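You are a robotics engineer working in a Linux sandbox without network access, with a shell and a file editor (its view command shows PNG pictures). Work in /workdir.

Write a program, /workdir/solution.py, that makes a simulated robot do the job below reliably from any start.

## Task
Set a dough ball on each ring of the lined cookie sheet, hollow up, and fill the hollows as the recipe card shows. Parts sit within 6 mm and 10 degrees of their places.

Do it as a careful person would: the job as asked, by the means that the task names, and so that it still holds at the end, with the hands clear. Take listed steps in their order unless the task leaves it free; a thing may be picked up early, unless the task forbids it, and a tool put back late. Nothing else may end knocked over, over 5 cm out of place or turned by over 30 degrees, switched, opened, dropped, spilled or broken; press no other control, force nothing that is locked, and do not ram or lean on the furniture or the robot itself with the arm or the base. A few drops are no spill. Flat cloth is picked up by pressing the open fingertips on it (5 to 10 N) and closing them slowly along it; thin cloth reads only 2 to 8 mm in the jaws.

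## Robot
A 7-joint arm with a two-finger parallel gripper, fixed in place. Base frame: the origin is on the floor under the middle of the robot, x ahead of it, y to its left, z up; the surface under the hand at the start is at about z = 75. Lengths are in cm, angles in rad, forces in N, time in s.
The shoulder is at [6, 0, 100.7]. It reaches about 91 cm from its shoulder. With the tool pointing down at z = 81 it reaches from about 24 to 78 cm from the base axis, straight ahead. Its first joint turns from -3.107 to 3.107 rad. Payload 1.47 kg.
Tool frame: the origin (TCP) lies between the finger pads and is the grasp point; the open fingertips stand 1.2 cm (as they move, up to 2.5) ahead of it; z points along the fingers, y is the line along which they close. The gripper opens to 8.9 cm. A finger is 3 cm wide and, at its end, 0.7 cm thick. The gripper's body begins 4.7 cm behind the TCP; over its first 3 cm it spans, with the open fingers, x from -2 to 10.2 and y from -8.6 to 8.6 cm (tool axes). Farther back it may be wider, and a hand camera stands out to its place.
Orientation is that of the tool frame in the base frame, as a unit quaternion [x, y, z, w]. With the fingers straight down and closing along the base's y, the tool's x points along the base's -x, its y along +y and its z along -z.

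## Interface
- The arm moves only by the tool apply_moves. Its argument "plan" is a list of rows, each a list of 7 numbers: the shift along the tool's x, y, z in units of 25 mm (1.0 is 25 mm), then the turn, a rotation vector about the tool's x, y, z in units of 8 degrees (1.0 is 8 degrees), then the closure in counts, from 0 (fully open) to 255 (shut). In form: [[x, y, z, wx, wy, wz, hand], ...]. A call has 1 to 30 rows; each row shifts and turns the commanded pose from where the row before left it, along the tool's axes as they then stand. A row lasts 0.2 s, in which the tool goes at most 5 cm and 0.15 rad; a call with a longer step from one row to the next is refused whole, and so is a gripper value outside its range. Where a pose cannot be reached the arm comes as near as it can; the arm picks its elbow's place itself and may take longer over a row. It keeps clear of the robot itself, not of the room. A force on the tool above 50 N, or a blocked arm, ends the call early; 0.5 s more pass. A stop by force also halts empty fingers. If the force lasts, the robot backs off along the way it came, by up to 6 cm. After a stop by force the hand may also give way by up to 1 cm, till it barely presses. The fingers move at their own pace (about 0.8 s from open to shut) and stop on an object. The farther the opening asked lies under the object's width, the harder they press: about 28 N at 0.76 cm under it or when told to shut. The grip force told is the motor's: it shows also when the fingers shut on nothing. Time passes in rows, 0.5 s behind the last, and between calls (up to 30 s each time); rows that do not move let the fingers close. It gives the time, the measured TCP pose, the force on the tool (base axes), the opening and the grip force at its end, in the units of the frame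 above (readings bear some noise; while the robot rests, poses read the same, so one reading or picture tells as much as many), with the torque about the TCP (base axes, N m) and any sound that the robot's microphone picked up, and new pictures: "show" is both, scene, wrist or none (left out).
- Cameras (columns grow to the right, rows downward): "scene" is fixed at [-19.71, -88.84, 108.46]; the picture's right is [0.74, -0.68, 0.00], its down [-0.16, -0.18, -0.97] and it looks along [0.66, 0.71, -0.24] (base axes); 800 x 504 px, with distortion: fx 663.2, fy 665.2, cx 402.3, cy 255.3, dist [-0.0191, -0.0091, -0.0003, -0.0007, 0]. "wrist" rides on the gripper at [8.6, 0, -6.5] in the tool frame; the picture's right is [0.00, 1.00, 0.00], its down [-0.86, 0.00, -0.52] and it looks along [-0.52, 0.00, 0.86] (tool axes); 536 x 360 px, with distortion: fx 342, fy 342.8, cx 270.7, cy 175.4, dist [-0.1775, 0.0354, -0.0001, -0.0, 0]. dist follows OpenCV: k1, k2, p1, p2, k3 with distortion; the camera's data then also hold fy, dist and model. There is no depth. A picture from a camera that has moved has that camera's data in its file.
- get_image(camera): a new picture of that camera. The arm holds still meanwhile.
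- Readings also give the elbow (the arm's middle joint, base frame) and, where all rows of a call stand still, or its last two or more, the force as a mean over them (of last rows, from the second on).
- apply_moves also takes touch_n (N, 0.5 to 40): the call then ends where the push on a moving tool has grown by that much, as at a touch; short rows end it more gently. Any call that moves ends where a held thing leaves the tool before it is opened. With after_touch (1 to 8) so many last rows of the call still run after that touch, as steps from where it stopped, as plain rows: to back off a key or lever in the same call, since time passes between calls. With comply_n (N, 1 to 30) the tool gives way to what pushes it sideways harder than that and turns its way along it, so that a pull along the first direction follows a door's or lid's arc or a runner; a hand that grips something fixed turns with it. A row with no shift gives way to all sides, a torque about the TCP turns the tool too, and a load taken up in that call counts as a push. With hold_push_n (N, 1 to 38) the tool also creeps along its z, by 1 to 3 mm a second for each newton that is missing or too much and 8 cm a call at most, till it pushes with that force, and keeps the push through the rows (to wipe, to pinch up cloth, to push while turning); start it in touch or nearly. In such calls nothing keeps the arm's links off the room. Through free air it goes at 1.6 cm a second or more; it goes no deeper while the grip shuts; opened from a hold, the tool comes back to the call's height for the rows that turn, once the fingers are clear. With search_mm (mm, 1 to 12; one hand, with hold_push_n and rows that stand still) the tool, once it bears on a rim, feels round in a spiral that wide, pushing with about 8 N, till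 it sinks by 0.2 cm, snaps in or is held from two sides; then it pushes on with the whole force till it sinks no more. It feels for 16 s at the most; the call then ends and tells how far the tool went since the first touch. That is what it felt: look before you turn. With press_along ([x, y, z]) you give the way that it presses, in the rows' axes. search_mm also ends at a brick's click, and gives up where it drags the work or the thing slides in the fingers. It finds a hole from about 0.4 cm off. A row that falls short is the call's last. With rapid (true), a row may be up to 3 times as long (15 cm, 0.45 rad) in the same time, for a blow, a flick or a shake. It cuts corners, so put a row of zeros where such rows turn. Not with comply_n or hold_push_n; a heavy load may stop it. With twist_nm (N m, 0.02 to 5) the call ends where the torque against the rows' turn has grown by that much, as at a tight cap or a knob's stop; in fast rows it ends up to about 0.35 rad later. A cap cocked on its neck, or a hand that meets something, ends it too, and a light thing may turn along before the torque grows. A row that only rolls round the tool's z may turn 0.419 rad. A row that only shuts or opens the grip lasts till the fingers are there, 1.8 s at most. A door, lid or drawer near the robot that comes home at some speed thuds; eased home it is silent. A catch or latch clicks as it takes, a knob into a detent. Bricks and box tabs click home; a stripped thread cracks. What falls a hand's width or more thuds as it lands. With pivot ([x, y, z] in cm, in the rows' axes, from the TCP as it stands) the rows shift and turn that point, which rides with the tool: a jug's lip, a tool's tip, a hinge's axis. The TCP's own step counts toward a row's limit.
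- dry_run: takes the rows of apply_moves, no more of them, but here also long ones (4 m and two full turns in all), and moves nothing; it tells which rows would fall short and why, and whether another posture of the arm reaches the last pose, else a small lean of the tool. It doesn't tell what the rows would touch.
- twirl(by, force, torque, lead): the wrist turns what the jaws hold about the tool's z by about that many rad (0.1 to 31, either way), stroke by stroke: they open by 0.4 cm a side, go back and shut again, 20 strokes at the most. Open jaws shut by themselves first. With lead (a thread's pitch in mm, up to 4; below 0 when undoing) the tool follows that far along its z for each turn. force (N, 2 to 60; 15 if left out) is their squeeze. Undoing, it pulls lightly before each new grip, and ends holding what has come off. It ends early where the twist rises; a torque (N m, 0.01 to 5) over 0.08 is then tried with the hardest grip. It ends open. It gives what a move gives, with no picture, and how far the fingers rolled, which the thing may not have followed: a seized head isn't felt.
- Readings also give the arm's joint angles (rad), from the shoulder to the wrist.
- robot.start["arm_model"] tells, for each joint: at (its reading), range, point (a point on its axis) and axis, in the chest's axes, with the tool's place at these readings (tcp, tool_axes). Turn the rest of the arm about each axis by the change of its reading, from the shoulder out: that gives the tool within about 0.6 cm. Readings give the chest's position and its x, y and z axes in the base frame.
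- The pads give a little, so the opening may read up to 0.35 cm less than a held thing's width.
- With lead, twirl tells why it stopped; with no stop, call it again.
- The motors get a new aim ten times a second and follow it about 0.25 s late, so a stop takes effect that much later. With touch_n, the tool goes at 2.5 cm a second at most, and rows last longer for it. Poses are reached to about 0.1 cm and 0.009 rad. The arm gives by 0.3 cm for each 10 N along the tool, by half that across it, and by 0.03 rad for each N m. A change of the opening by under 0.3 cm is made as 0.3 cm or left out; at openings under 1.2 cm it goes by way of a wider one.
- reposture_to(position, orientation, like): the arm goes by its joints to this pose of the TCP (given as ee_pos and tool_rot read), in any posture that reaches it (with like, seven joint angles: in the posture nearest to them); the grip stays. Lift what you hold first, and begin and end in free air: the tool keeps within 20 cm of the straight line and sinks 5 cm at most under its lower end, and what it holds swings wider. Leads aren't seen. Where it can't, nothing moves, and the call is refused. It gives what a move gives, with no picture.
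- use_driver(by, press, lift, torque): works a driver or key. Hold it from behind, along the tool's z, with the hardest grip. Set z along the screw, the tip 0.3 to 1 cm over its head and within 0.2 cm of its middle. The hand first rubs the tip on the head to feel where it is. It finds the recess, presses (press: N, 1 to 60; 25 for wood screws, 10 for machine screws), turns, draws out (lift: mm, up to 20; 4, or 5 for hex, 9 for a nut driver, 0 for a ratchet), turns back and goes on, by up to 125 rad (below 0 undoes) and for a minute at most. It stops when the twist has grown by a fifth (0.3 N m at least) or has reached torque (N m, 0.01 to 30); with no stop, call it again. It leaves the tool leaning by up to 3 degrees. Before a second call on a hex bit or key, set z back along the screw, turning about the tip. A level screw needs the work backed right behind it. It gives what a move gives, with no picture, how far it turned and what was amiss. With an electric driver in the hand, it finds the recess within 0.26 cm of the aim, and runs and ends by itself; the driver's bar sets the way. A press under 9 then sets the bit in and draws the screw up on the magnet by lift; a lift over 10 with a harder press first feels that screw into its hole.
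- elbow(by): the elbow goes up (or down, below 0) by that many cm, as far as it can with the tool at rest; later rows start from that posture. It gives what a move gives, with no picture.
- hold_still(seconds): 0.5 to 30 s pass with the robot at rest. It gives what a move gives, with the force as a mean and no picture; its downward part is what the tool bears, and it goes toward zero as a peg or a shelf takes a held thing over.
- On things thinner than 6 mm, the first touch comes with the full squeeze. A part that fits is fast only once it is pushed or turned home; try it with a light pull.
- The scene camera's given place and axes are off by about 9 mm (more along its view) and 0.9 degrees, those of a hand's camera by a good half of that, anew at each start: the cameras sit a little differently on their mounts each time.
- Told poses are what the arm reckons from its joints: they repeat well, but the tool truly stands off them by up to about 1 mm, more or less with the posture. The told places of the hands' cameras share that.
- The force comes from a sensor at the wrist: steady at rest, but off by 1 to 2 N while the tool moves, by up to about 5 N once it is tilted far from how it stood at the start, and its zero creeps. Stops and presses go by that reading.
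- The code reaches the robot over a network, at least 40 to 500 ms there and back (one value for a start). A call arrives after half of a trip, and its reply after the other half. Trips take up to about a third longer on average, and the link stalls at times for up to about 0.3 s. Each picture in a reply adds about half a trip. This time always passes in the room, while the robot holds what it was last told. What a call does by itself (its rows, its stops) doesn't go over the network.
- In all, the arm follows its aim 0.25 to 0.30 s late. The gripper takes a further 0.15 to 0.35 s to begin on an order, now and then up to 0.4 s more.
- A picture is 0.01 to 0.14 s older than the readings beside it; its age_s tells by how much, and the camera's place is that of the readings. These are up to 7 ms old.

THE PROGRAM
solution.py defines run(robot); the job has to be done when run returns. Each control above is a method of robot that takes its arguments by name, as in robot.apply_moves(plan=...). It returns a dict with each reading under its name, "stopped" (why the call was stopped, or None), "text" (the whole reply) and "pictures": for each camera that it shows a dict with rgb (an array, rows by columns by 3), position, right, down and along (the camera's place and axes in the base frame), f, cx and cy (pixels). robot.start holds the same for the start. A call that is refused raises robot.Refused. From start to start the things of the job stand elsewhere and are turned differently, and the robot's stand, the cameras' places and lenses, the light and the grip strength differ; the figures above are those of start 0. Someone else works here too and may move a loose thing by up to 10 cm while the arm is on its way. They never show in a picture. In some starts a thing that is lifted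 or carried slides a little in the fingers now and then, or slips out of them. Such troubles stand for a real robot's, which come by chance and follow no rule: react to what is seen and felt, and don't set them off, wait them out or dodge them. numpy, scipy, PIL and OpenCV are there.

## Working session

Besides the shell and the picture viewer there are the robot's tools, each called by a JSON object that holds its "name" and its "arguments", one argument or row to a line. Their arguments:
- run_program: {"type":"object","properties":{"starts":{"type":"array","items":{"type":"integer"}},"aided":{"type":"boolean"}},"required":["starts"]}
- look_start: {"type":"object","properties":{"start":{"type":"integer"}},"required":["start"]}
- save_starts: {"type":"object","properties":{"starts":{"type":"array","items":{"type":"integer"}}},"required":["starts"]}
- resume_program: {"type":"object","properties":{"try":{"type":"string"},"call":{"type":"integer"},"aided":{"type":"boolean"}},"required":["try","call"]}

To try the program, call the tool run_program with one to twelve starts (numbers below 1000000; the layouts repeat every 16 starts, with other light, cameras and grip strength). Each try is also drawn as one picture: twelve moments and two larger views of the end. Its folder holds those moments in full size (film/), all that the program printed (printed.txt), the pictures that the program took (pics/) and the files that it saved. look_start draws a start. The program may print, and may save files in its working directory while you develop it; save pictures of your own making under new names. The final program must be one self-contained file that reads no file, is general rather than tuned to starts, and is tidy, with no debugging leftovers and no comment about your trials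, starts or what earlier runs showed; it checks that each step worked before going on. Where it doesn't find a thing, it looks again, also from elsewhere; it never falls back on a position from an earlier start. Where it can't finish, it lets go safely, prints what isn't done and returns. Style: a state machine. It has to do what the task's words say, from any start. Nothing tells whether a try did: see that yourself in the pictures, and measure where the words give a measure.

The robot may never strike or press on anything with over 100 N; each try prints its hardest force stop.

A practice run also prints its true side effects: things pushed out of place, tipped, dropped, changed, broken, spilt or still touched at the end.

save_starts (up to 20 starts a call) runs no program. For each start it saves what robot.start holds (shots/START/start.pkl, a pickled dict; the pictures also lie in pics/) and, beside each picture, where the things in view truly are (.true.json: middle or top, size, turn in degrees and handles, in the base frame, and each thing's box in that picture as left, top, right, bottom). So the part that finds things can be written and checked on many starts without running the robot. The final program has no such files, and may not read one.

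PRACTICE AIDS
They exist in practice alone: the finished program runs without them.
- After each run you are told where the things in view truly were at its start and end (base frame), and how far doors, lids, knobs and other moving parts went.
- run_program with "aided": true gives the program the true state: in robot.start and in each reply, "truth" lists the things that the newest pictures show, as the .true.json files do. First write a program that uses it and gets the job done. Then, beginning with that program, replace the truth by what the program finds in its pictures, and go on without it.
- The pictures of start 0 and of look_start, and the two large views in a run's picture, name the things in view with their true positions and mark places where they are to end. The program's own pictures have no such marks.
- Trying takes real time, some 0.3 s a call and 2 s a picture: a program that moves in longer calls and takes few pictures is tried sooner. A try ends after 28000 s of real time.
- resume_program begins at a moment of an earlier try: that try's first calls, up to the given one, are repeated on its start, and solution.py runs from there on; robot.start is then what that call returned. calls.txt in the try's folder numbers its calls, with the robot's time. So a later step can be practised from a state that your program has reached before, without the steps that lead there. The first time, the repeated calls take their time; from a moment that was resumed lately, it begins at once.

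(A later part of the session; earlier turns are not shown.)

```bash
cd /workdir && ls && cat build.sh && wc -l src/*.py && cat hooks_inject.py && cat hooks_plain.py
```

```text
ax.py
build.sh
cand.pkl
ch.pkl
ch.py
collect.py
cu.py
dev.py
ed.py
ends.py
evalt.py
ex.py
exp1.py
exp2.py
exp3.py
grasps.py
hooks.py
hooks_inject.py
hooks_plain.py
lib0.py
mk.py
mont.py
pics
runs
shots
sol_v1_final.py
solution.py
src
src_bak21
src_v1
src_v2a
start0
summ.py
sv
t.py
t2.py
t3.py
v
v.png
#!/bin/bash
cd /workdir
python - "$@" <<'P'
import glob,sys
s='\n'.join(open(f).read() for f in sorted(glob.glob('src/[a-y]_*.py')))
if 'final' not in sys.argv: s+=open('hooks.py').read()
open('solution.py','w').write(s)
P
python -c "import ast;ast.parse(open('/workdir/solution.py').read())"
  332 src/a_base.py
  145 src/b_sheet.py
  419 src/c_things.py
  147 src/d_plan.py
  597 src/e_job.py
 1640 total


# ======== development hooks ========
import pickle as _pk, time as _tm, traceback as _tb
_run = run
def run(robot):
    np.set_printoptions(suppress=True, precision=2, linewidth=200)
    f = open('dbg.txt', 'w', buffering=1)
    def log(*a): f.write(' '.join(str(x) for x in a) + '\n')
    CN = dict(d=0, f=0); RNG = np.random.default_rng(int(abs(robot.start['pictures']['wrist']['f']) * 1000))
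    LOG = []; EL = []; SQ = {}; TR = {}; cur = {'state': ''}
    def note_truth(rep):
        TR['last'] = rep.get('truth') or []
    class Proxy:
        Refused = robot.Refused; start = robot.start; n = 0
        def __getattr__(self, name):
            fn = getattr(robot, name)
            def call(**k):
                if name == 'apply_moves' and cur['state'] == 'carry' and len(k['plan']) >= 8 and job.ring is None and abs(k['plan'][0][2]) < .05:
                    kind = 'd' if job.thing.kind is DOUGH else 'f'; CN[kind] += 1
                    if (kind, CN[kind]) in (('f', 3), ('f', 7), ('f', 10), ('d', 8)):
                        P = k['plan']; i = max(1, len(P) - 1 - int(RNG.integers(0, 8))); c = P[0][6]
                        fn(plan=P[:i], show='none'); rep = fn(plan=[[0] * 6 + [c - 35]], show='none'); log('INJECT drop', job.thing.kind.name, job.table.sheet.local(np.array(rep['ee_pos'])))
                        rep = fn(plan=[[0] * 6 + [c]], show='none'); job.arm.reading = rep; rep['stopped'] = 'the held thing left the tool (injected)'; Proxy.n += 3
                        return rep
                rep = fn(**k); Proxy.n += 1
                if rep.get('elbow'): EL.append((round(rep['elbow'][2], 1), Proxy.n, rep.get('joint angles')))
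                if name != 'get_image' and job.thing: SQ[job.thing.kind.name] = max(SQ.get(job.thing.kind.name, 0), rep['finger_force'])
                if name == 'get_image':
                    note_truth(rep); p = dict(rep['pictures'][k['camera']])
                    LOG.append(dict(tag=cur['state'], pic=p, gap=job.arm.gap, truth=rep.get('truth'), n=Proxy.n, info=info(), mount=job.arm.mount, liner=job.arm.liner))
                elif cur['state'] in ('grasp', 'carry', 'set_down', 'tilt') or rep['stopped']:
                    log('     #%d' % Proxy.n, name[:5], len(k.get('plan', [])), 'ee', np.array(rep['ee_pos']), 'F', rep['contact_force'], 'gap', rep['finger_gap'], 'sq', rep['finger_force'], rep['joint angles'] if cur['state'] == 'tilt' else '', (rep['stopped'] or '')[:70], rep.get('sound') or '')
                return rep
            return call
    job = Job(Proxy())
    def info():
        t = job.thing
        return dict(ring=job.ring, visit=job.visits[State.EXAMINE], sheet=job.table and (job.table.sheet.centre.copy(), job.table.sheet.facing), goal=job.goal, thing=t and (t.kind.name, t.centre.copy(), t.axis.copy()),
                    grip=job.grip and (job.grip.offset, job.grip.pose.axes, job.grip.pose.point), things=[(t.kind.name, t.centre.copy()) for t in (job.table.things if job.table else [])])
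    def nearest(t):
        c = [x for x in TR.get('last', []) if t.kind.name.split()[0] in x['name']]
        if not c: return ''
        x = min(c, key=lambda x: np.linalg.norm(t.centre - x['centre']))
        return 'err %s tilt %s' % (t.centre - x['centre'], x['tilt']) if np.linalg.norm(t.centre - x['centre']) < 3 else ''
    def wrap(name):
        fn = getattr(job, name)
        def go():
            cur['state'] = name; t0 = _tm.process_time(); nxt = fn(); t = job.thing; extra = ''
            if name in ('approach', 'check') and t: extra = '%s %s uv %s tilt %.0f goal %s off %.2f %s' % (t.kind.name, t.centre, job.table.sheet.local(t.centre), np.degrees(t.tilt), job.table.sheet.local(job.goal).round(1), apart(t.centre, job.goal), nearest(t))
            if name in ('approach', 'carry') and job.grip: g = job.grip if name == 'approach' else job.place; extra += ' | swing %.2f lean %.2f gap %.1f offs %s cost %.2f' % (g.pose.swing, np.linalg.norm(g.pose.lean), g.gap, g.offset, g.cost)
            if name in ('survey', 'search', 'inspect'): extra = ' '.join('%s(%.1f,%.1f,%.2f)' % (t.kind.name[0], *job.table.sheet.local(t.centre), t.centre[2]) for t in job.table.things) + ' N=%d' % len(job.table.things)
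            if name == 'examine': extra = 'ring %s %s tilt %.0f az %.0f %s q %s' % (job.ring, t.kind.name, np.degrees(np.arccos(t.axis[2])), np.degrees(np.arctan2(t.axis[1], t.axis[0])), nearest(t), cur.get('sc'))
            if name == 'survey' and job.visits[State.SURVEY] == 1:
                for x in job.table.things:
                    if x.kind is HAZELNUT and x.centre[2] < 76.1 and not x.faint: x.faint = True; x.fit = -30; log('INJECT faint')
            if name == 'calibrate': extra = '%s %s' % (job.table.sheet, job.arm.mount.round(4).tolist())
            if name == 'read_card': extra = job.table.recipe and ''.join(k.name[0] for k in job.table.recipe)
            if name != 'choose' or nxt is not State.APPROACH: log('#%d t=%.0f' % (Proxy.n, job.arm.reading['clock']), name.upper(), '->', nxt and nxt.name, '(%.1fs)' % (_tm.process_time() - t0), extra)
            return nxt
        setattr(job, name, go)
    def fa(views, thing):
        sc = np.mean([axis_scores(view, thing) for view in views], 0); i = sc.argmax()
        cur['sc'] = 'fit %.2f best %.3f t%.0f up %.3f alt %.3f' % (thing.fit, sc[i], np.degrees(np.arccos(AXES[i, 2])), sc[i] - sc[0], sc[i] - sc[AXES @ AXES[i] < .8].max())
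        return _fa(views, thing)
    _fa = filling_axis; globals()['filling_axis'] = fa
    for s in State: wrap(s.name.lower())
    try: job.run()
    except Exception:
        log(_tb.format_exc()); raise
    finally:
        log('elbow', min(EL), 'squeeze', SQ)
        log('visits', {k.name: v for k, v in job.visits.items()})
        _pk.dump(dict(log=LOG), open('log.pkl', 'wb'))


# ======== development hooks ========
import pickle as _pk, time as _tm, traceback as _tb
_run = run
def run(robot):
    np.set_printoptions(suppress=True, precision=2, linewidth=200)
    f = open('dbg.txt', 'w', buffering=1)
    def log(*a): f.write(' '.join(str(x) for x in a) + '\n')
    LOG = []; EL = []; SQ = {}; TR = {}; cur = {'state': ''}
    def note_truth(rep):
        TR['last'] = rep.get('truth') or []
    class Proxy:
        Refused = robot.Refused; start = robot.start; n = 0
        def __getattr__(self, name):
            fn = getattr(robot, name)
            def call(**k):
                rep = fn(**k); Proxy.n += 1
                if rep.get('elbow'): EL.append((round(rep['elbow'][2], 1), Proxy.n, rep.get('joint angles')))
                if name != 'get_image' and job.thing: SQ[job.thing.kind.name] = max(SQ.get(job.thing.kind.name, 0), rep['finger_force'])
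                if name == 'get_image':
                    note_truth(rep); p = dict(rep['pictures'][k['camera']])
                    LOG.append(dict(tag=cur['state'], pic=p, gap=job.arm.gap, truth=rep.get('truth'), n=Proxy.n, info=info(), mount=job.arm.mount, liner=job.arm.liner))
                elif cur['state'] in ('grasp', 'carry', 'set_down', 'tilt') or rep['stopped']:
                    log('     #%d' % Proxy.n, name[:5], len(k.get('plan', [])), 'ee', np.array(rep['ee_pos']), 'F', rep['contact_force'], 'gap', rep['finger_gap'], 'sq', rep['finger_force'], rep['joint angles'] if cur['state'] == 'tilt' else '', (rep['stopped'] or '')[:70], rep.get('sound') or '')
                return rep
            return call
    job = Job(Proxy())
    def info():
        t = job.thing
        return dict(ring=job.ring, visit=job.visits[State.EXAMINE], sheet=job.table and (job.table.sheet.centre.copy(), job.table.sheet.facing), goal=job.goal, thing=t and (t.kind.name, t.centre.copy(), t.axis.copy()),
                    grip=job.grip and (job.grip.offset, job.grip.pose.axes, job.grip.pose.point), things=[(t.kind.name, t.centre.copy()) for t in (job.table.things if job.table else [])])
    def nearest(t):
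        c = [x for x in TR.get('last', []) if t.kind.name.split()[0] in x['name']]
        if not c: return ''
        x = min(c, key=lambda x: np.linalg.norm(t.centre - x['centre']))
        return 'err %s tilt %s' % (t.centre - x['centre'], x['tilt']) if np.linalg.norm(t.centre - x['centre']) < 3 else ''
    def wrap(name):
        fn = getattr(job, name)
        def go():
            cur['state'] = name; t0 = _tm.process_time(); nxt = fn(); t = job.thing; extra = ''
            if name in ('approach', 'check') and t: extra = '%s %s uv %s tilt %.0f goal %s off %.2f %s' % (t.kind.name, t.centre, job.table.sheet.local(t.centre), np.degrees(t.tilt), job.table.sheet.local(job.goal).round(1), apart(t.centre, job.goal), nearest(t))
            if name in ('approach', 'carry') and job.grip: g = job.grip if name == 'approach' else job.place; extra += ' | swing %.2f lean %.2f gap %.1f offs %s cost %.2f' % (g.pose.swing, np.linalg.norm(g.pose.lean), g.gap, g.offset, g.cost)
            if name in ('survey', 'search', 'inspect'): extra = ' '.join('%s(%.1f,%.1f,%.2f)' % (t.kind.name[0], *job.table.sheet.local(t.centre), t.centre[2]) for t in job.table.things) + ' N=%d' % len(job.table.things)
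            if name == 'examine': extra = 'ring %s %s tilt %.0f az %.0f %s q %s' % (job.ring, t.kind.name, np.degrees(np.arccos(t.axis[2])), np.degrees(np.arctan2(t.axis[1], t.axis[0])), nearest(t), cur.get('sc'))
            if name == 'calibrate': extra = '%s %s' % (job.table.sheet, job.arm.mount.round(4).tolist())
            if name == 'read_card': extra = job.table.recipe and ''.join(k.name[0] for k in job.table.recipe)
            if name != 'choose' or nxt is not State.APPROACH: log('#%d t=%.0f' % (Proxy.n, job.arm.reading['clock']), name.upper(), '->', nxt and nxt.name, '(%.1fs)' % (_tm.process_time() - t0), extra)
            return nxt
        setattr(job, name, go)
    def fa(views, thing):
        sc = np.mean([axis_scores(view, thing) for view in views], 0); i = sc.argmax()
        cur['sc'] = 'fit %.2f best %.3f t%.0f up %.3f alt %.3f' % (thing.fit, sc[i], np.degrees(np.arccos(AXES[i, 2])), sc[i] - sc[0], sc[i] - sc[AXES @ AXES[i] < .8].max())
        return _fa(views, thing)
    _fa = filling_axis; globals()['filling_axis'] = fa
    for s in State: wrap(s.name.lower())
    try: job.run()
    except Exception:
        log(_tb.format_exc()); raise
    finally:
        log('elbow', min(EL), 'squeeze', SQ)
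        log('visits', {k.name: v for k, v in job.visits.items()})
        _pk.dump(dict(log=LOG), open('log.pkl', 'wb'))
```

```bash
cd /workdir && cat src/a_base.py src/b_sheet.py
```

```text
"""Thumbprint cookies: a dough ball on each ring of the sheet, each hollow filled as the card shows.

Lengths are in cm, angles in rad, forces in N, all in the robot's base frame.
"""
from dataclasses import dataclass, field
from enum import Enum, auto
from functools import cached_property
from itertools import combinations, product

import cv2
import numpy as np
from scipy import ndimage
from scipy.optimize import least_squares
from scipy.spatial.transform import Rotation

UP = np.array([0.0, 0.0, 1.0])
TABLE_Z = 75.0
LINER_Z = TABLE_Z + 0.4
PLATTER_Z = TABLE_Z + 0.8
BOARD_Z = TABLE_Z + 1.0
RIM_Z = TABLE_Z + 1.4

# The 3-4-3 pattern that sheet and card share: (to the right, away or up), in pitches.
PATTERN = np.array([(x, row * np.sqrt(0.75))
                    for row, xs in ((1, (-1, 0, 1)), (0, (-1.5, -0.5, 0.5, 1.5)), (-1, (-1, 0, 1)))
                    for x in xs])
RING_PITCH = 7.4
RING_RADIUS = 2.63
SHEET_HALF = np.array([16.1, 11.1])

SHOULDER = np.array([6.0, 0.0, 100.7])
FULL_GAP = 8.9
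CAMERA_AT = np.array([8.6, 0.0, -6.5])
CAMERA_PITCH = 0.543


def unit(v):
    return v / np.maximum(np.linalg.norm(v, axis=-1, keepdims=True), 1e-9)


def direction(angle):
    return np.stack([np.cos(angle), np.sin(angle), np.zeros_like(angle)], -1)


def turned(rotvec):
    return cv2.Rodrigues(np.asarray(rotvec, float))[0]


def wrapped(angle):
    return (angle + np.pi) % (2 * np.pi) - np.pi


def azimuth(point):
    return np.arctan2(point[1] - SHOULDER[1], point[0] - SHOULDER[0])


def at_height(point, z):
    return np.array([point[0], point[1], z])


def apart(a, b):
    """Distance as seen from above."""
    return np.linalg.norm(np.asarray(a)[..., :2] - np.asarray(b)[..., :2], axis=-1)


def sample(image, pixels):
    """The image at these (column, row) places, 0 outside it."""
    flat = np.asarray(pixels, np.float32).reshape(-1, 2)
    padded = np.concatenate([flat, np.zeros((-len(flat) % 1024, 2), np.float32)]).reshape(-1, 1024, 2)
    values = cv2.remap(image, padded, None, cv2.INTER_LINEAR)
    return values.reshape((-1,) + image.shape[2:])[:len(flat)].reshape(pixels.shape[:-1] + image.shape[2:])


def plane_grid(centre, half, step, z):
    span = np.arange(-half, half + step / 2, step)
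    x, y = np.meshgrid(centre[0] + span, centre[1] + span, indexing="ij")
    return np.stack([x, y, np.full_like(x, z)], -1)


def peaks(score, window, least):
    """Indices of the local maxima above a level, the highest first."""
    found = np.argwhere((score == ndimage.maximum_filter(score, window)) & (score > least))
    return [tuple(i) for i in found[np.argsort(-score[tuple(found.T)])]]


# ---------------------------------------------------------------- the hand

@dataclass
class Pose:
    """A tool pose: the way the hand camera looks out (heading), then a lean off the vertical."""
    point: np.ndarray
    heading: float
    lean: np.ndarray = field(default_factory=lambda: np.zeros(3))

    @property
    def axes(self):
        c, s = np.cos(self.heading), np.sin(self.heading)
        return turned(self.lean) @ np.array([[-c, -s, 0.0], [-s, c, 0.0], [0.0, 0.0, -1.0]])

    def shifted(self, by):
        return Pose(self.point + by, self.heading, self.lean)

    def at_z(self, z):
        return Pose(at_height(self.point, z), self.heading, self.lean)

    @property
    def swing(self):
        """The heading as the last joint feels it: counted from the line that runs out from the shoulder."""
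        return self.heading - azimuth(self.point)

    def toward(self, other, part):
        point = self.point + part * (other.point - self.point)
        return Pose(point, azimuth(point) + self.swing + part * (other.swing - self.swing),
                    self.lean + part * (other.lean - self.lean))

    def steps_to(self, goal, step):
        """Poses on the way to a goal, about this far apart and with no more turn between them than a row allows."""
        count = max(1, int(np.ceil(np.linalg.norm(goal.point - self.point) / step)))
        while True:
            way = [self.toward(goal, i / count) for i in range(count + 1)]
            if all(abs(b.heading - a.heading) + np.linalg.norm(b.lean - a.lean) < 0.14 for a, b in zip(way, way[1:])):
                return way[1:]
            count += 1

    def in_reach(self):
        """Whether the wrist lies within the arm's span, with some to spare."""
        along = self.axes[:, 2]
        out = self.point - 24.7 * along - SHOULDER
        return np.linalg.norm(out - 7.6 * unit(out - (out @ along) * along)) < 63.3

    def drawn_in(self):
        """This pose, drawn toward the shoulder as far as is needed to reach it."""
        pose = self
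        while not pose.in_reach() and apart(pose.point, SHOULDER) > 25:
            pose = pose.shifted(-direction(azimuth(pose.point)))
        return pose


def lean_toward(angle, amount):
    """The lean that swings the fingertips out in this direction."""
    return amount * direction(angle - np.pi / 2)


def tip_length(gap):
    """How far the fingertips stand ahead of the TCP; they swing on links."""
    return np.sqrt(5.5 ** 2 - (gap / 2 - 0.9) ** 2) - 3.0


def finger_boxes(gap):
    """One finger as boxes in the tool frame: (half width, inner y, outer y, rear z, front z)."""
    tip, inner = tip_length(gap), gap / 2
    return [(1.5, inner, inner + 0.75, tip - 3.6, tip), (1.6, inner, inner + 1.5, tip - 6.0, tip - 2.6)]


# ---------------------------------------------------------------- the hand camera

class View:
    """A picture of the hand camera, its told place corrected by the mounting error."""

    def __init__(self, picture, mount, gap, liner):
        self.rgb = picture["rgb"].astype(np.float32)
        self.liner = np.array(liner, np.float32)
        self.focal = np.array([picture["f"], picture.get("fy", picture["f"])])
        self.centre = np.array([picture["cx"], picture["cy"]])
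        self.dist = np.array(picture.get("dist", np.zeros(5)), float)
        self.told_place = np.array(picture["position"], float)
        self.told_axes = Rotation.from_matrix(
            np.column_stack([picture[k] for k in ("right", "down", "along")])).as_matrix()
        self.gap = gap
        self.remount(mount)

    def remount(self, mount):
        """Apply a mounting error: a shift and a rotation vector, in the camera's axes."""
        self.place = self.told_place + self.told_axes @ mount[:3]
        self.axes = self.told_axes @ turned(mount[3:])
        pitch = turned([0.0, -CAMERA_PITCH, 0.0]) @ turned([0.0, 0.0, np.pi / 2])
        self.tool_axes = self.told_axes @ pitch.T
        self.tool_point = self.told_place - self.tool_axes @ CAMERA_AT
        self.free = self.outside_fingers()

    @cached_property
    def tones(self):
        """Each pixel's lightness, redness and blueness, as logarithms relative to the liner's colour."""
        red, green, blue = np.log(cv2.GaussianBlur(self.rgb, (0, 0), 0.7) / self.liner + 0.01).transpose(2, 0, 1)
        return np.dstack([green, red - green, blue - green])

    def outside_fingers(self):
        """1 where the picture shows the room, 0 on the fingers and the border."""
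        free = np.zeros(self.rgb.shape[:2], np.uint8)
        free[2:-2, 2:-2] = 1
        for half, inner, outer, rear, front in finger_boxes(self.gap):
            for side in (-1, 1):
                corners = np.array([(x, side * y, z) for x in (-half - 0.15, half + 0.15)
                                    for y in (inner - 0.1, outer + 0.25) for z in (rear, front + 0.15)])
                outline = self.project(self.tool_point + corners @ self.tool_axes.T)
                cv2.fillConvexPoly(free, cv2.convexHull(outline.round().astype(np.int32)), 0)
        return free.astype(np.float32)

    def project(self, points):
        """The pixels at which points appear."""
        local = (points - self.place) @ self.axes
        depth = np.maximum(local[..., 2], 1e-3)
        x, y = local[..., 0] / depth, local[..., 1] / depth
        r2 = x * x + y * y
        k1, k2, p1, p2, k3 = self.dist
        lens = np.minimum(r2, 1.6)
        gain = 1 + lens * (k1 + lens * (k2 + lens * k3))
        bent = np.stack([x * gain + 2 * p1 * x * y + p2 * (lens + 2 * x * x),
                         y * gain + 2 * p2 * x * y + p1 * (lens + 2 * y * y)], -1)
        return np.clip(bent * self.focal + self.centre, -5000, 5000)

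    def local_rays(self, pixels):
        """The rays through pixels, in the camera's axes."""
        normal = ((pixels - self.centre) / self.focal).reshape(-1, 1, 2).astype(float)
        flat = cv2.undistortPointsIter(normal, np.eye(3), self.dist, None, None, (3, 20, 1e-9))[:, 0]
        return unit(np.column_stack([flat, np.ones(len(flat))]))

    def rays(self, pixels):
        return self.local_rays(pixels) @ self.axes.T

    def sees(self, points):
        return sample(self.free, self.project(points)) > 0.99


def on_plane(origin, rays, z):
    return origin + rays * ((z - origin[2]) / rays[..., 2:])


# ---------------------------------------------------------------- the arm

class Blocked(Exception):
    """A move through what should be free air was stopped."""


class Arm:
    """Moves by poses, keeps the newest readings and takes pictures."""

    def __init__(self, robot):
        self.robot = robot
        self.mount = np.zeros(6)
        self.liner = np.ones(3)
        self.closure = 0.0
        self.reading = robot.start
        self.pose = self.measured(0.0)

    @property
    def gap(self):
        return self.reading["finger_gap"]

    @property
    def squeeze(self):
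        return self.reading["finger_force"]

    def measured(self, heading_near):
        """The pose that the readings tell, its heading within half a turn of the given one."""
        axes = Rotation.from_quat(self.reading["tool_rot"]).as_matrix()
        swing = np.cross(-UP, axes[:, 2])
        lean = unit(swing) * np.arctan2(np.linalg.norm(swing), -axes[2, 2])
        back = turned(-lean) @ axes[:, 0]
        heading = heading_near + wrapped(np.arctan2(-back[1], -back[0]) - heading_near)
        return Pose(np.array(self.reading["ee_pos"], float), heading, lean)

    def move(self, *way, step=3.0, gap=None, touch=None):
        """Go through these poses, with this opening and ending at a touch of this force; False if it ended early."""
        if gap is not None:
            self.closure = float(np.clip(255 * (1 - gap / FULL_GAP), 0, 255))
        poses = [self.pose]
        for goal in way:
            poses += poses[-1].steps_to(goal, step)
        rows = [np.r_[a.axes.T @ (b.point - a.point) / 2.5,
                      Rotation.from_matrix(a.axes.T @ b.axes).as_rotvec(degrees=True) / 8,
                      self.closure].tolist() for a, b in zip(poses, poses[1:])]
        guard = {} if touch is None else {"touch_n": touch}
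        for first in range(0, len(rows), 30):
            self.reading = self.robot.apply_moves(plan=rows[first:first + 30], show="none", **guard)
            self.pose = poses[min(first + 30, len(rows))]
            reached = self.measured(self.pose.heading)
            if self.reading["stopped"] or np.linalg.norm(reached.point - self.pose.point) > 0.7:
                self.pose = reached
                return False
            if touch is None:
                self.pose = self.pose.toward(reached, 0.4)     # rows are relative, so errors would add up
        return True

    def travel(self, *way, **options):
        """A move that has to arrive."""
        if not self.move(*way, **options):
            raise Blocked(self.reading["stopped"] or "a pose was not reached")

    def set_gap(self, gap):
        """Work the fingers where the hand stands; brushing a thing on the way may end the call early."""
        for _ in range(3):
            if self.move(self.pose, gap=gap):
                break

    def shut_to(self, gap):
        """Shut the fingers this far and wait till two readings agree; False if they do not come to rest."""
        self.set_gap(gap)
        for _ in range(10):
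            width, squeeze = self.gap, self.squeeze
            if self.move(self.pose) and abs(self.gap - width) < 0.06 and abs(self.squeeze - squeeze) < 1.5:
                return True
        return False

    def raise_elbow(self):
        """The arm lets its elbow drift to one side; bring it back up when it has."""
        if abs(self.reading["joint angles"][2]) > 0.7:
            self.reading = self.robot.elbow(by=25)

    def reposture(self, pose):
        """Go to a pose with the elbow up and the wrist on the side of its range that the job uses."""
        around = azimuth(pose.point)
        like = [around, 0.0, 0.0, 1.9, 0.0, 1.3, around - pose.heading - np.pi]
        self.reading = self.robot.reposture_to(position=pose.point.tolist(), like=[float(q) for q in like],
                                               orientation=Rotation.from_matrix(pose.axes).as_quat().tolist())
        self.pose = self.measured(pose.heading)

    def look(self):
        picture = self.robot.get_image(camera="wrist")["pictures"]["wrist"]
        return View(picture, self.mount, self.gap, self.liner)


def viewpoint(target, height, swing, pitch=0.3):
    """The pose whose camera, this high over the table and this far off the vertical, looks at a target.

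    swing is the heading, counted from the line that runs from the shoulder to the target.
    """
    heading = azimuth(target) + swing
    lean = lean_toward(heading, pitch - CAMERA_PITCH)
    camera = at_height(target, TABLE_Z + height) - direction(heading) * height * np.tan(pitch - 0.1)
    return Pose(camera - Pose(camera, heading, lean).axes @ CAMERA_AT, heading, lean).drawn_in()


# ---------------------------------------------------------------- the sheet

@dataclass
class Sheet:
    """The sheet's middle, on its liner, and the direction across it, away from the robot."""
    centre: np.ndarray
    facing: float

    @property
    def axes(self):
        return np.array([direction(self.facing - np.pi / 2), direction(self.facing)])

    @property
    def rings(self):
        return self.point(PATTERN * RING_PITCH)

    def point(self, right_away):
        return self.centre + np.asarray(right_away, float) @ self.axes

    def local(self, points):
        return (points - self.centre) @ self.axes.T

    def moved(self, by):
        """The sheet shifted along x and y and turned; the turn is told as a length, 10 cm from the middle."""
        return Sheet(self.centre + (by[0], by[1], 0), self.facing + by[2] / 10)


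def thin_lines(view):
    """How much darker each pixel is than what lies on both sides of it, where that is bright."""
    grey = cv2.GaussianBlur(view.rgb[..., 1:].mean(2), (0, 0), 0.6)
    ground = cv2.morphologyEx(grey, cv2.MORPH_CLOSE, np.ones((9, 9), np.uint8))
    return (ground - grey) / (ground + 25) * view.free


def ring_centres(view):
    """The middles of the printed rings that a view shows."""
    step = 0.2
    grid = plane_grid(on_plane(view.place, view.axes[:, 2], LINER_Z), 42, step, LINER_Z)
    lines = np.minimum(sample(thin_lines(view), view.project(grid)), 0.15)
    radius = np.hypot(*np.mgrid[-17:18, -17:18]) * step
    ring, beside = np.exp(-((radius - RING_RADIUS) / 0.16) ** 2), np.abs(radius - RING_RADIUS) < 0.7
    score = cv2.filter2D(lines, -1, ring / ring.sum() - beside / beside.sum())
    return np.array([grid[i] for i in peaks(score, 15, max(0.012, 0.45 * score.max()))[:20]]).reshape(-1, 3)


def match_pattern(centres):
    """The sheet that explains most of these ring centres, and how many it explains."""
    best, most = None, 0
    model = PATTERN * RING_PITCH
    sides = [(a, b) for a in model for b in model if abs(np.linalg.norm(a - b) - RING_PITCH) < 0.1]
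    for i, p in enumerate(centres):
        for q in centres[:i]:
            if abs(apart(p, q) - RING_PITCH) > 0.6:
                continue
            for a, b in sides:
                facing = np.arctan2(*(q - p)[1::-1]) - np.arctan2(*(b - a)[::-1]) + np.pi / 2
                sheet = Sheet(np.zeros(3), facing)
                sheet.centre = (p + q) / 2 - sheet.point((a + b) / 2)
                misses = apart(sheet.rings[:, None], centres[None]).min(1)
                count = np.sum(np.clip(1 - (misses / 1.5) ** 2, 0, 1))
                if count > most:
                    best, most = sheet, count
    if best is not None:
        best.facing = azimuth(best.centre) + wrapped(2 * (best.facing - azimuth(best.centre))) / 2
    return best, most


def ring_points(view, sheet, reach):
    """Pixels on the printed rings, sought this far from where they should be, with their rings' numbers."""
    radii = RING_RADIUS + np.arange(-reach, reach + 0.01, 0.04)
    spokes = direction(np.linspace(0, 2 * np.pi, 24, endpoint=False))[:, None] * radii[:, None]
    pixels = view.project(sheet.rings[:, None, None] + spokes)
    line = sample(thin_lines(view), pixels)
    top = line.max(-1, keepdims=True)
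    near_top = np.abs(radii - radii[line.argmax(-1)][..., None]) < 0.25
    weight = np.maximum(line - 0.4 * top, 0) * near_top + 1e-9
    good = (top[..., 0] > 0.06) & (sample(view.free, pixels).min(-1) > 0.99)
    return ((pixels * weight[..., None]).sum(2) / weight.sum(2)[..., None])[good], np.nonzero(good)[0]


def follow_sheet(view, sheet):
    """The sheet as this view shows it, within half a pitch of where it is expected."""
    shifts = (ring_centres(view)[:, None] - sheet.rings).reshape(-1, 3)
    shifts = shifts[np.linalg.norm(shifts, axis=1) < RING_PITCH / 2]
    if len(shifts):
        agreeing = apart(shifts[:, None], shifts) < 0.7
        sheet = Sheet(sheet.centre + shifts[agreeing[agreeing.sum(1).argmax()]].mean(0), sheet.facing)
    for reach in (0.8, 0.4):
        pixels, ring = ring_points(view, sheet, reach)
        if len(ring) < 12:
            break
        seen = on_plane(view.place, view.rays(pixels), LINER_Z)
        fit = least_squares(lambda x: np.r_[apart(seen, sheet.moved(x).rings[ring]) - RING_RADIUS, 0.02 * x],
                            np.zeros(3), loss="cauchy", f_scale=0.1)
        sheet = sheet.moved(fit.x)
    return sheet


def lies_still(view, sheet):
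    """Whether the rings that a view shows are where this sheet has them."""
    pixels, ring = ring_points(view, sheet, 0.6)
    if len(ring) < 20:
        return True
    off = apart(on_plane(view.place, view.rays(pixels), LINER_Z), sheet.rings[ring]) - RING_RADIUS
    return np.mean(np.abs(off) < 0.25) > 0.55


def liner_colour(views, sheet):
    """The liner's colour in this light, taken inside the rings."""
    spots = (sheet.rings[:, None] + direction(np.arange(6.0))).reshape(-1, 3)
    return np.median(np.concatenate([sample(v.rgb, v.project(spots[v.sees(spots)])) for v in views]), 0)


def calibrate(views, sheet, mount):
    """Fit the camera's mounting error and the sheet's place to the rings in several views.

    Each view may be off by as much as the arm's told poses are. Also gives the worst of those errors.
    """
    sightings = []
    for view in views:
        view.remount(mount)
        pixels, ring = ring_points(view, follow_sheet(view, sheet), 0.5)
        if len(ring) >= 40:
            sightings.append((view, view.local_rays(pixels), ring))
    if len(sightings) < max(2, len(views) - 1):
        return sheet, mount, np.inf
    mount_spread, pose_spread = np.repeat([0.5, 0.01], 3), np.repeat([0.06, 0.002], 3)

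    def unpack(x):
        return sheet.moved(x[:3]), x[3:9] * mount_spread

    def errors(x):
        fitted, offset = unpack(x)
        rings, out = fitted.rings, [x[3:]]
        for (view, rays, ring), slack in zip(sightings, x[9:].reshape(-1, 6) * pose_spread):
            total = offset + slack
            seen = on_plane(view.told_place + view.told_axes @ total[:3],
                            rays @ (view.told_axes @ turned(total[3:])).T, LINER_Z)
            out.append(np.arcsinh((apart(seen, rings[ring]) - RING_RADIUS) / 0.03))
        return np.concatenate(out)

    x = least_squares(errors, np.r_[np.zeros(3), mount / mount_spread, np.zeros(6 * len(sightings))]).x
    return *unpack(x), np.abs(x[9:]).max()
```

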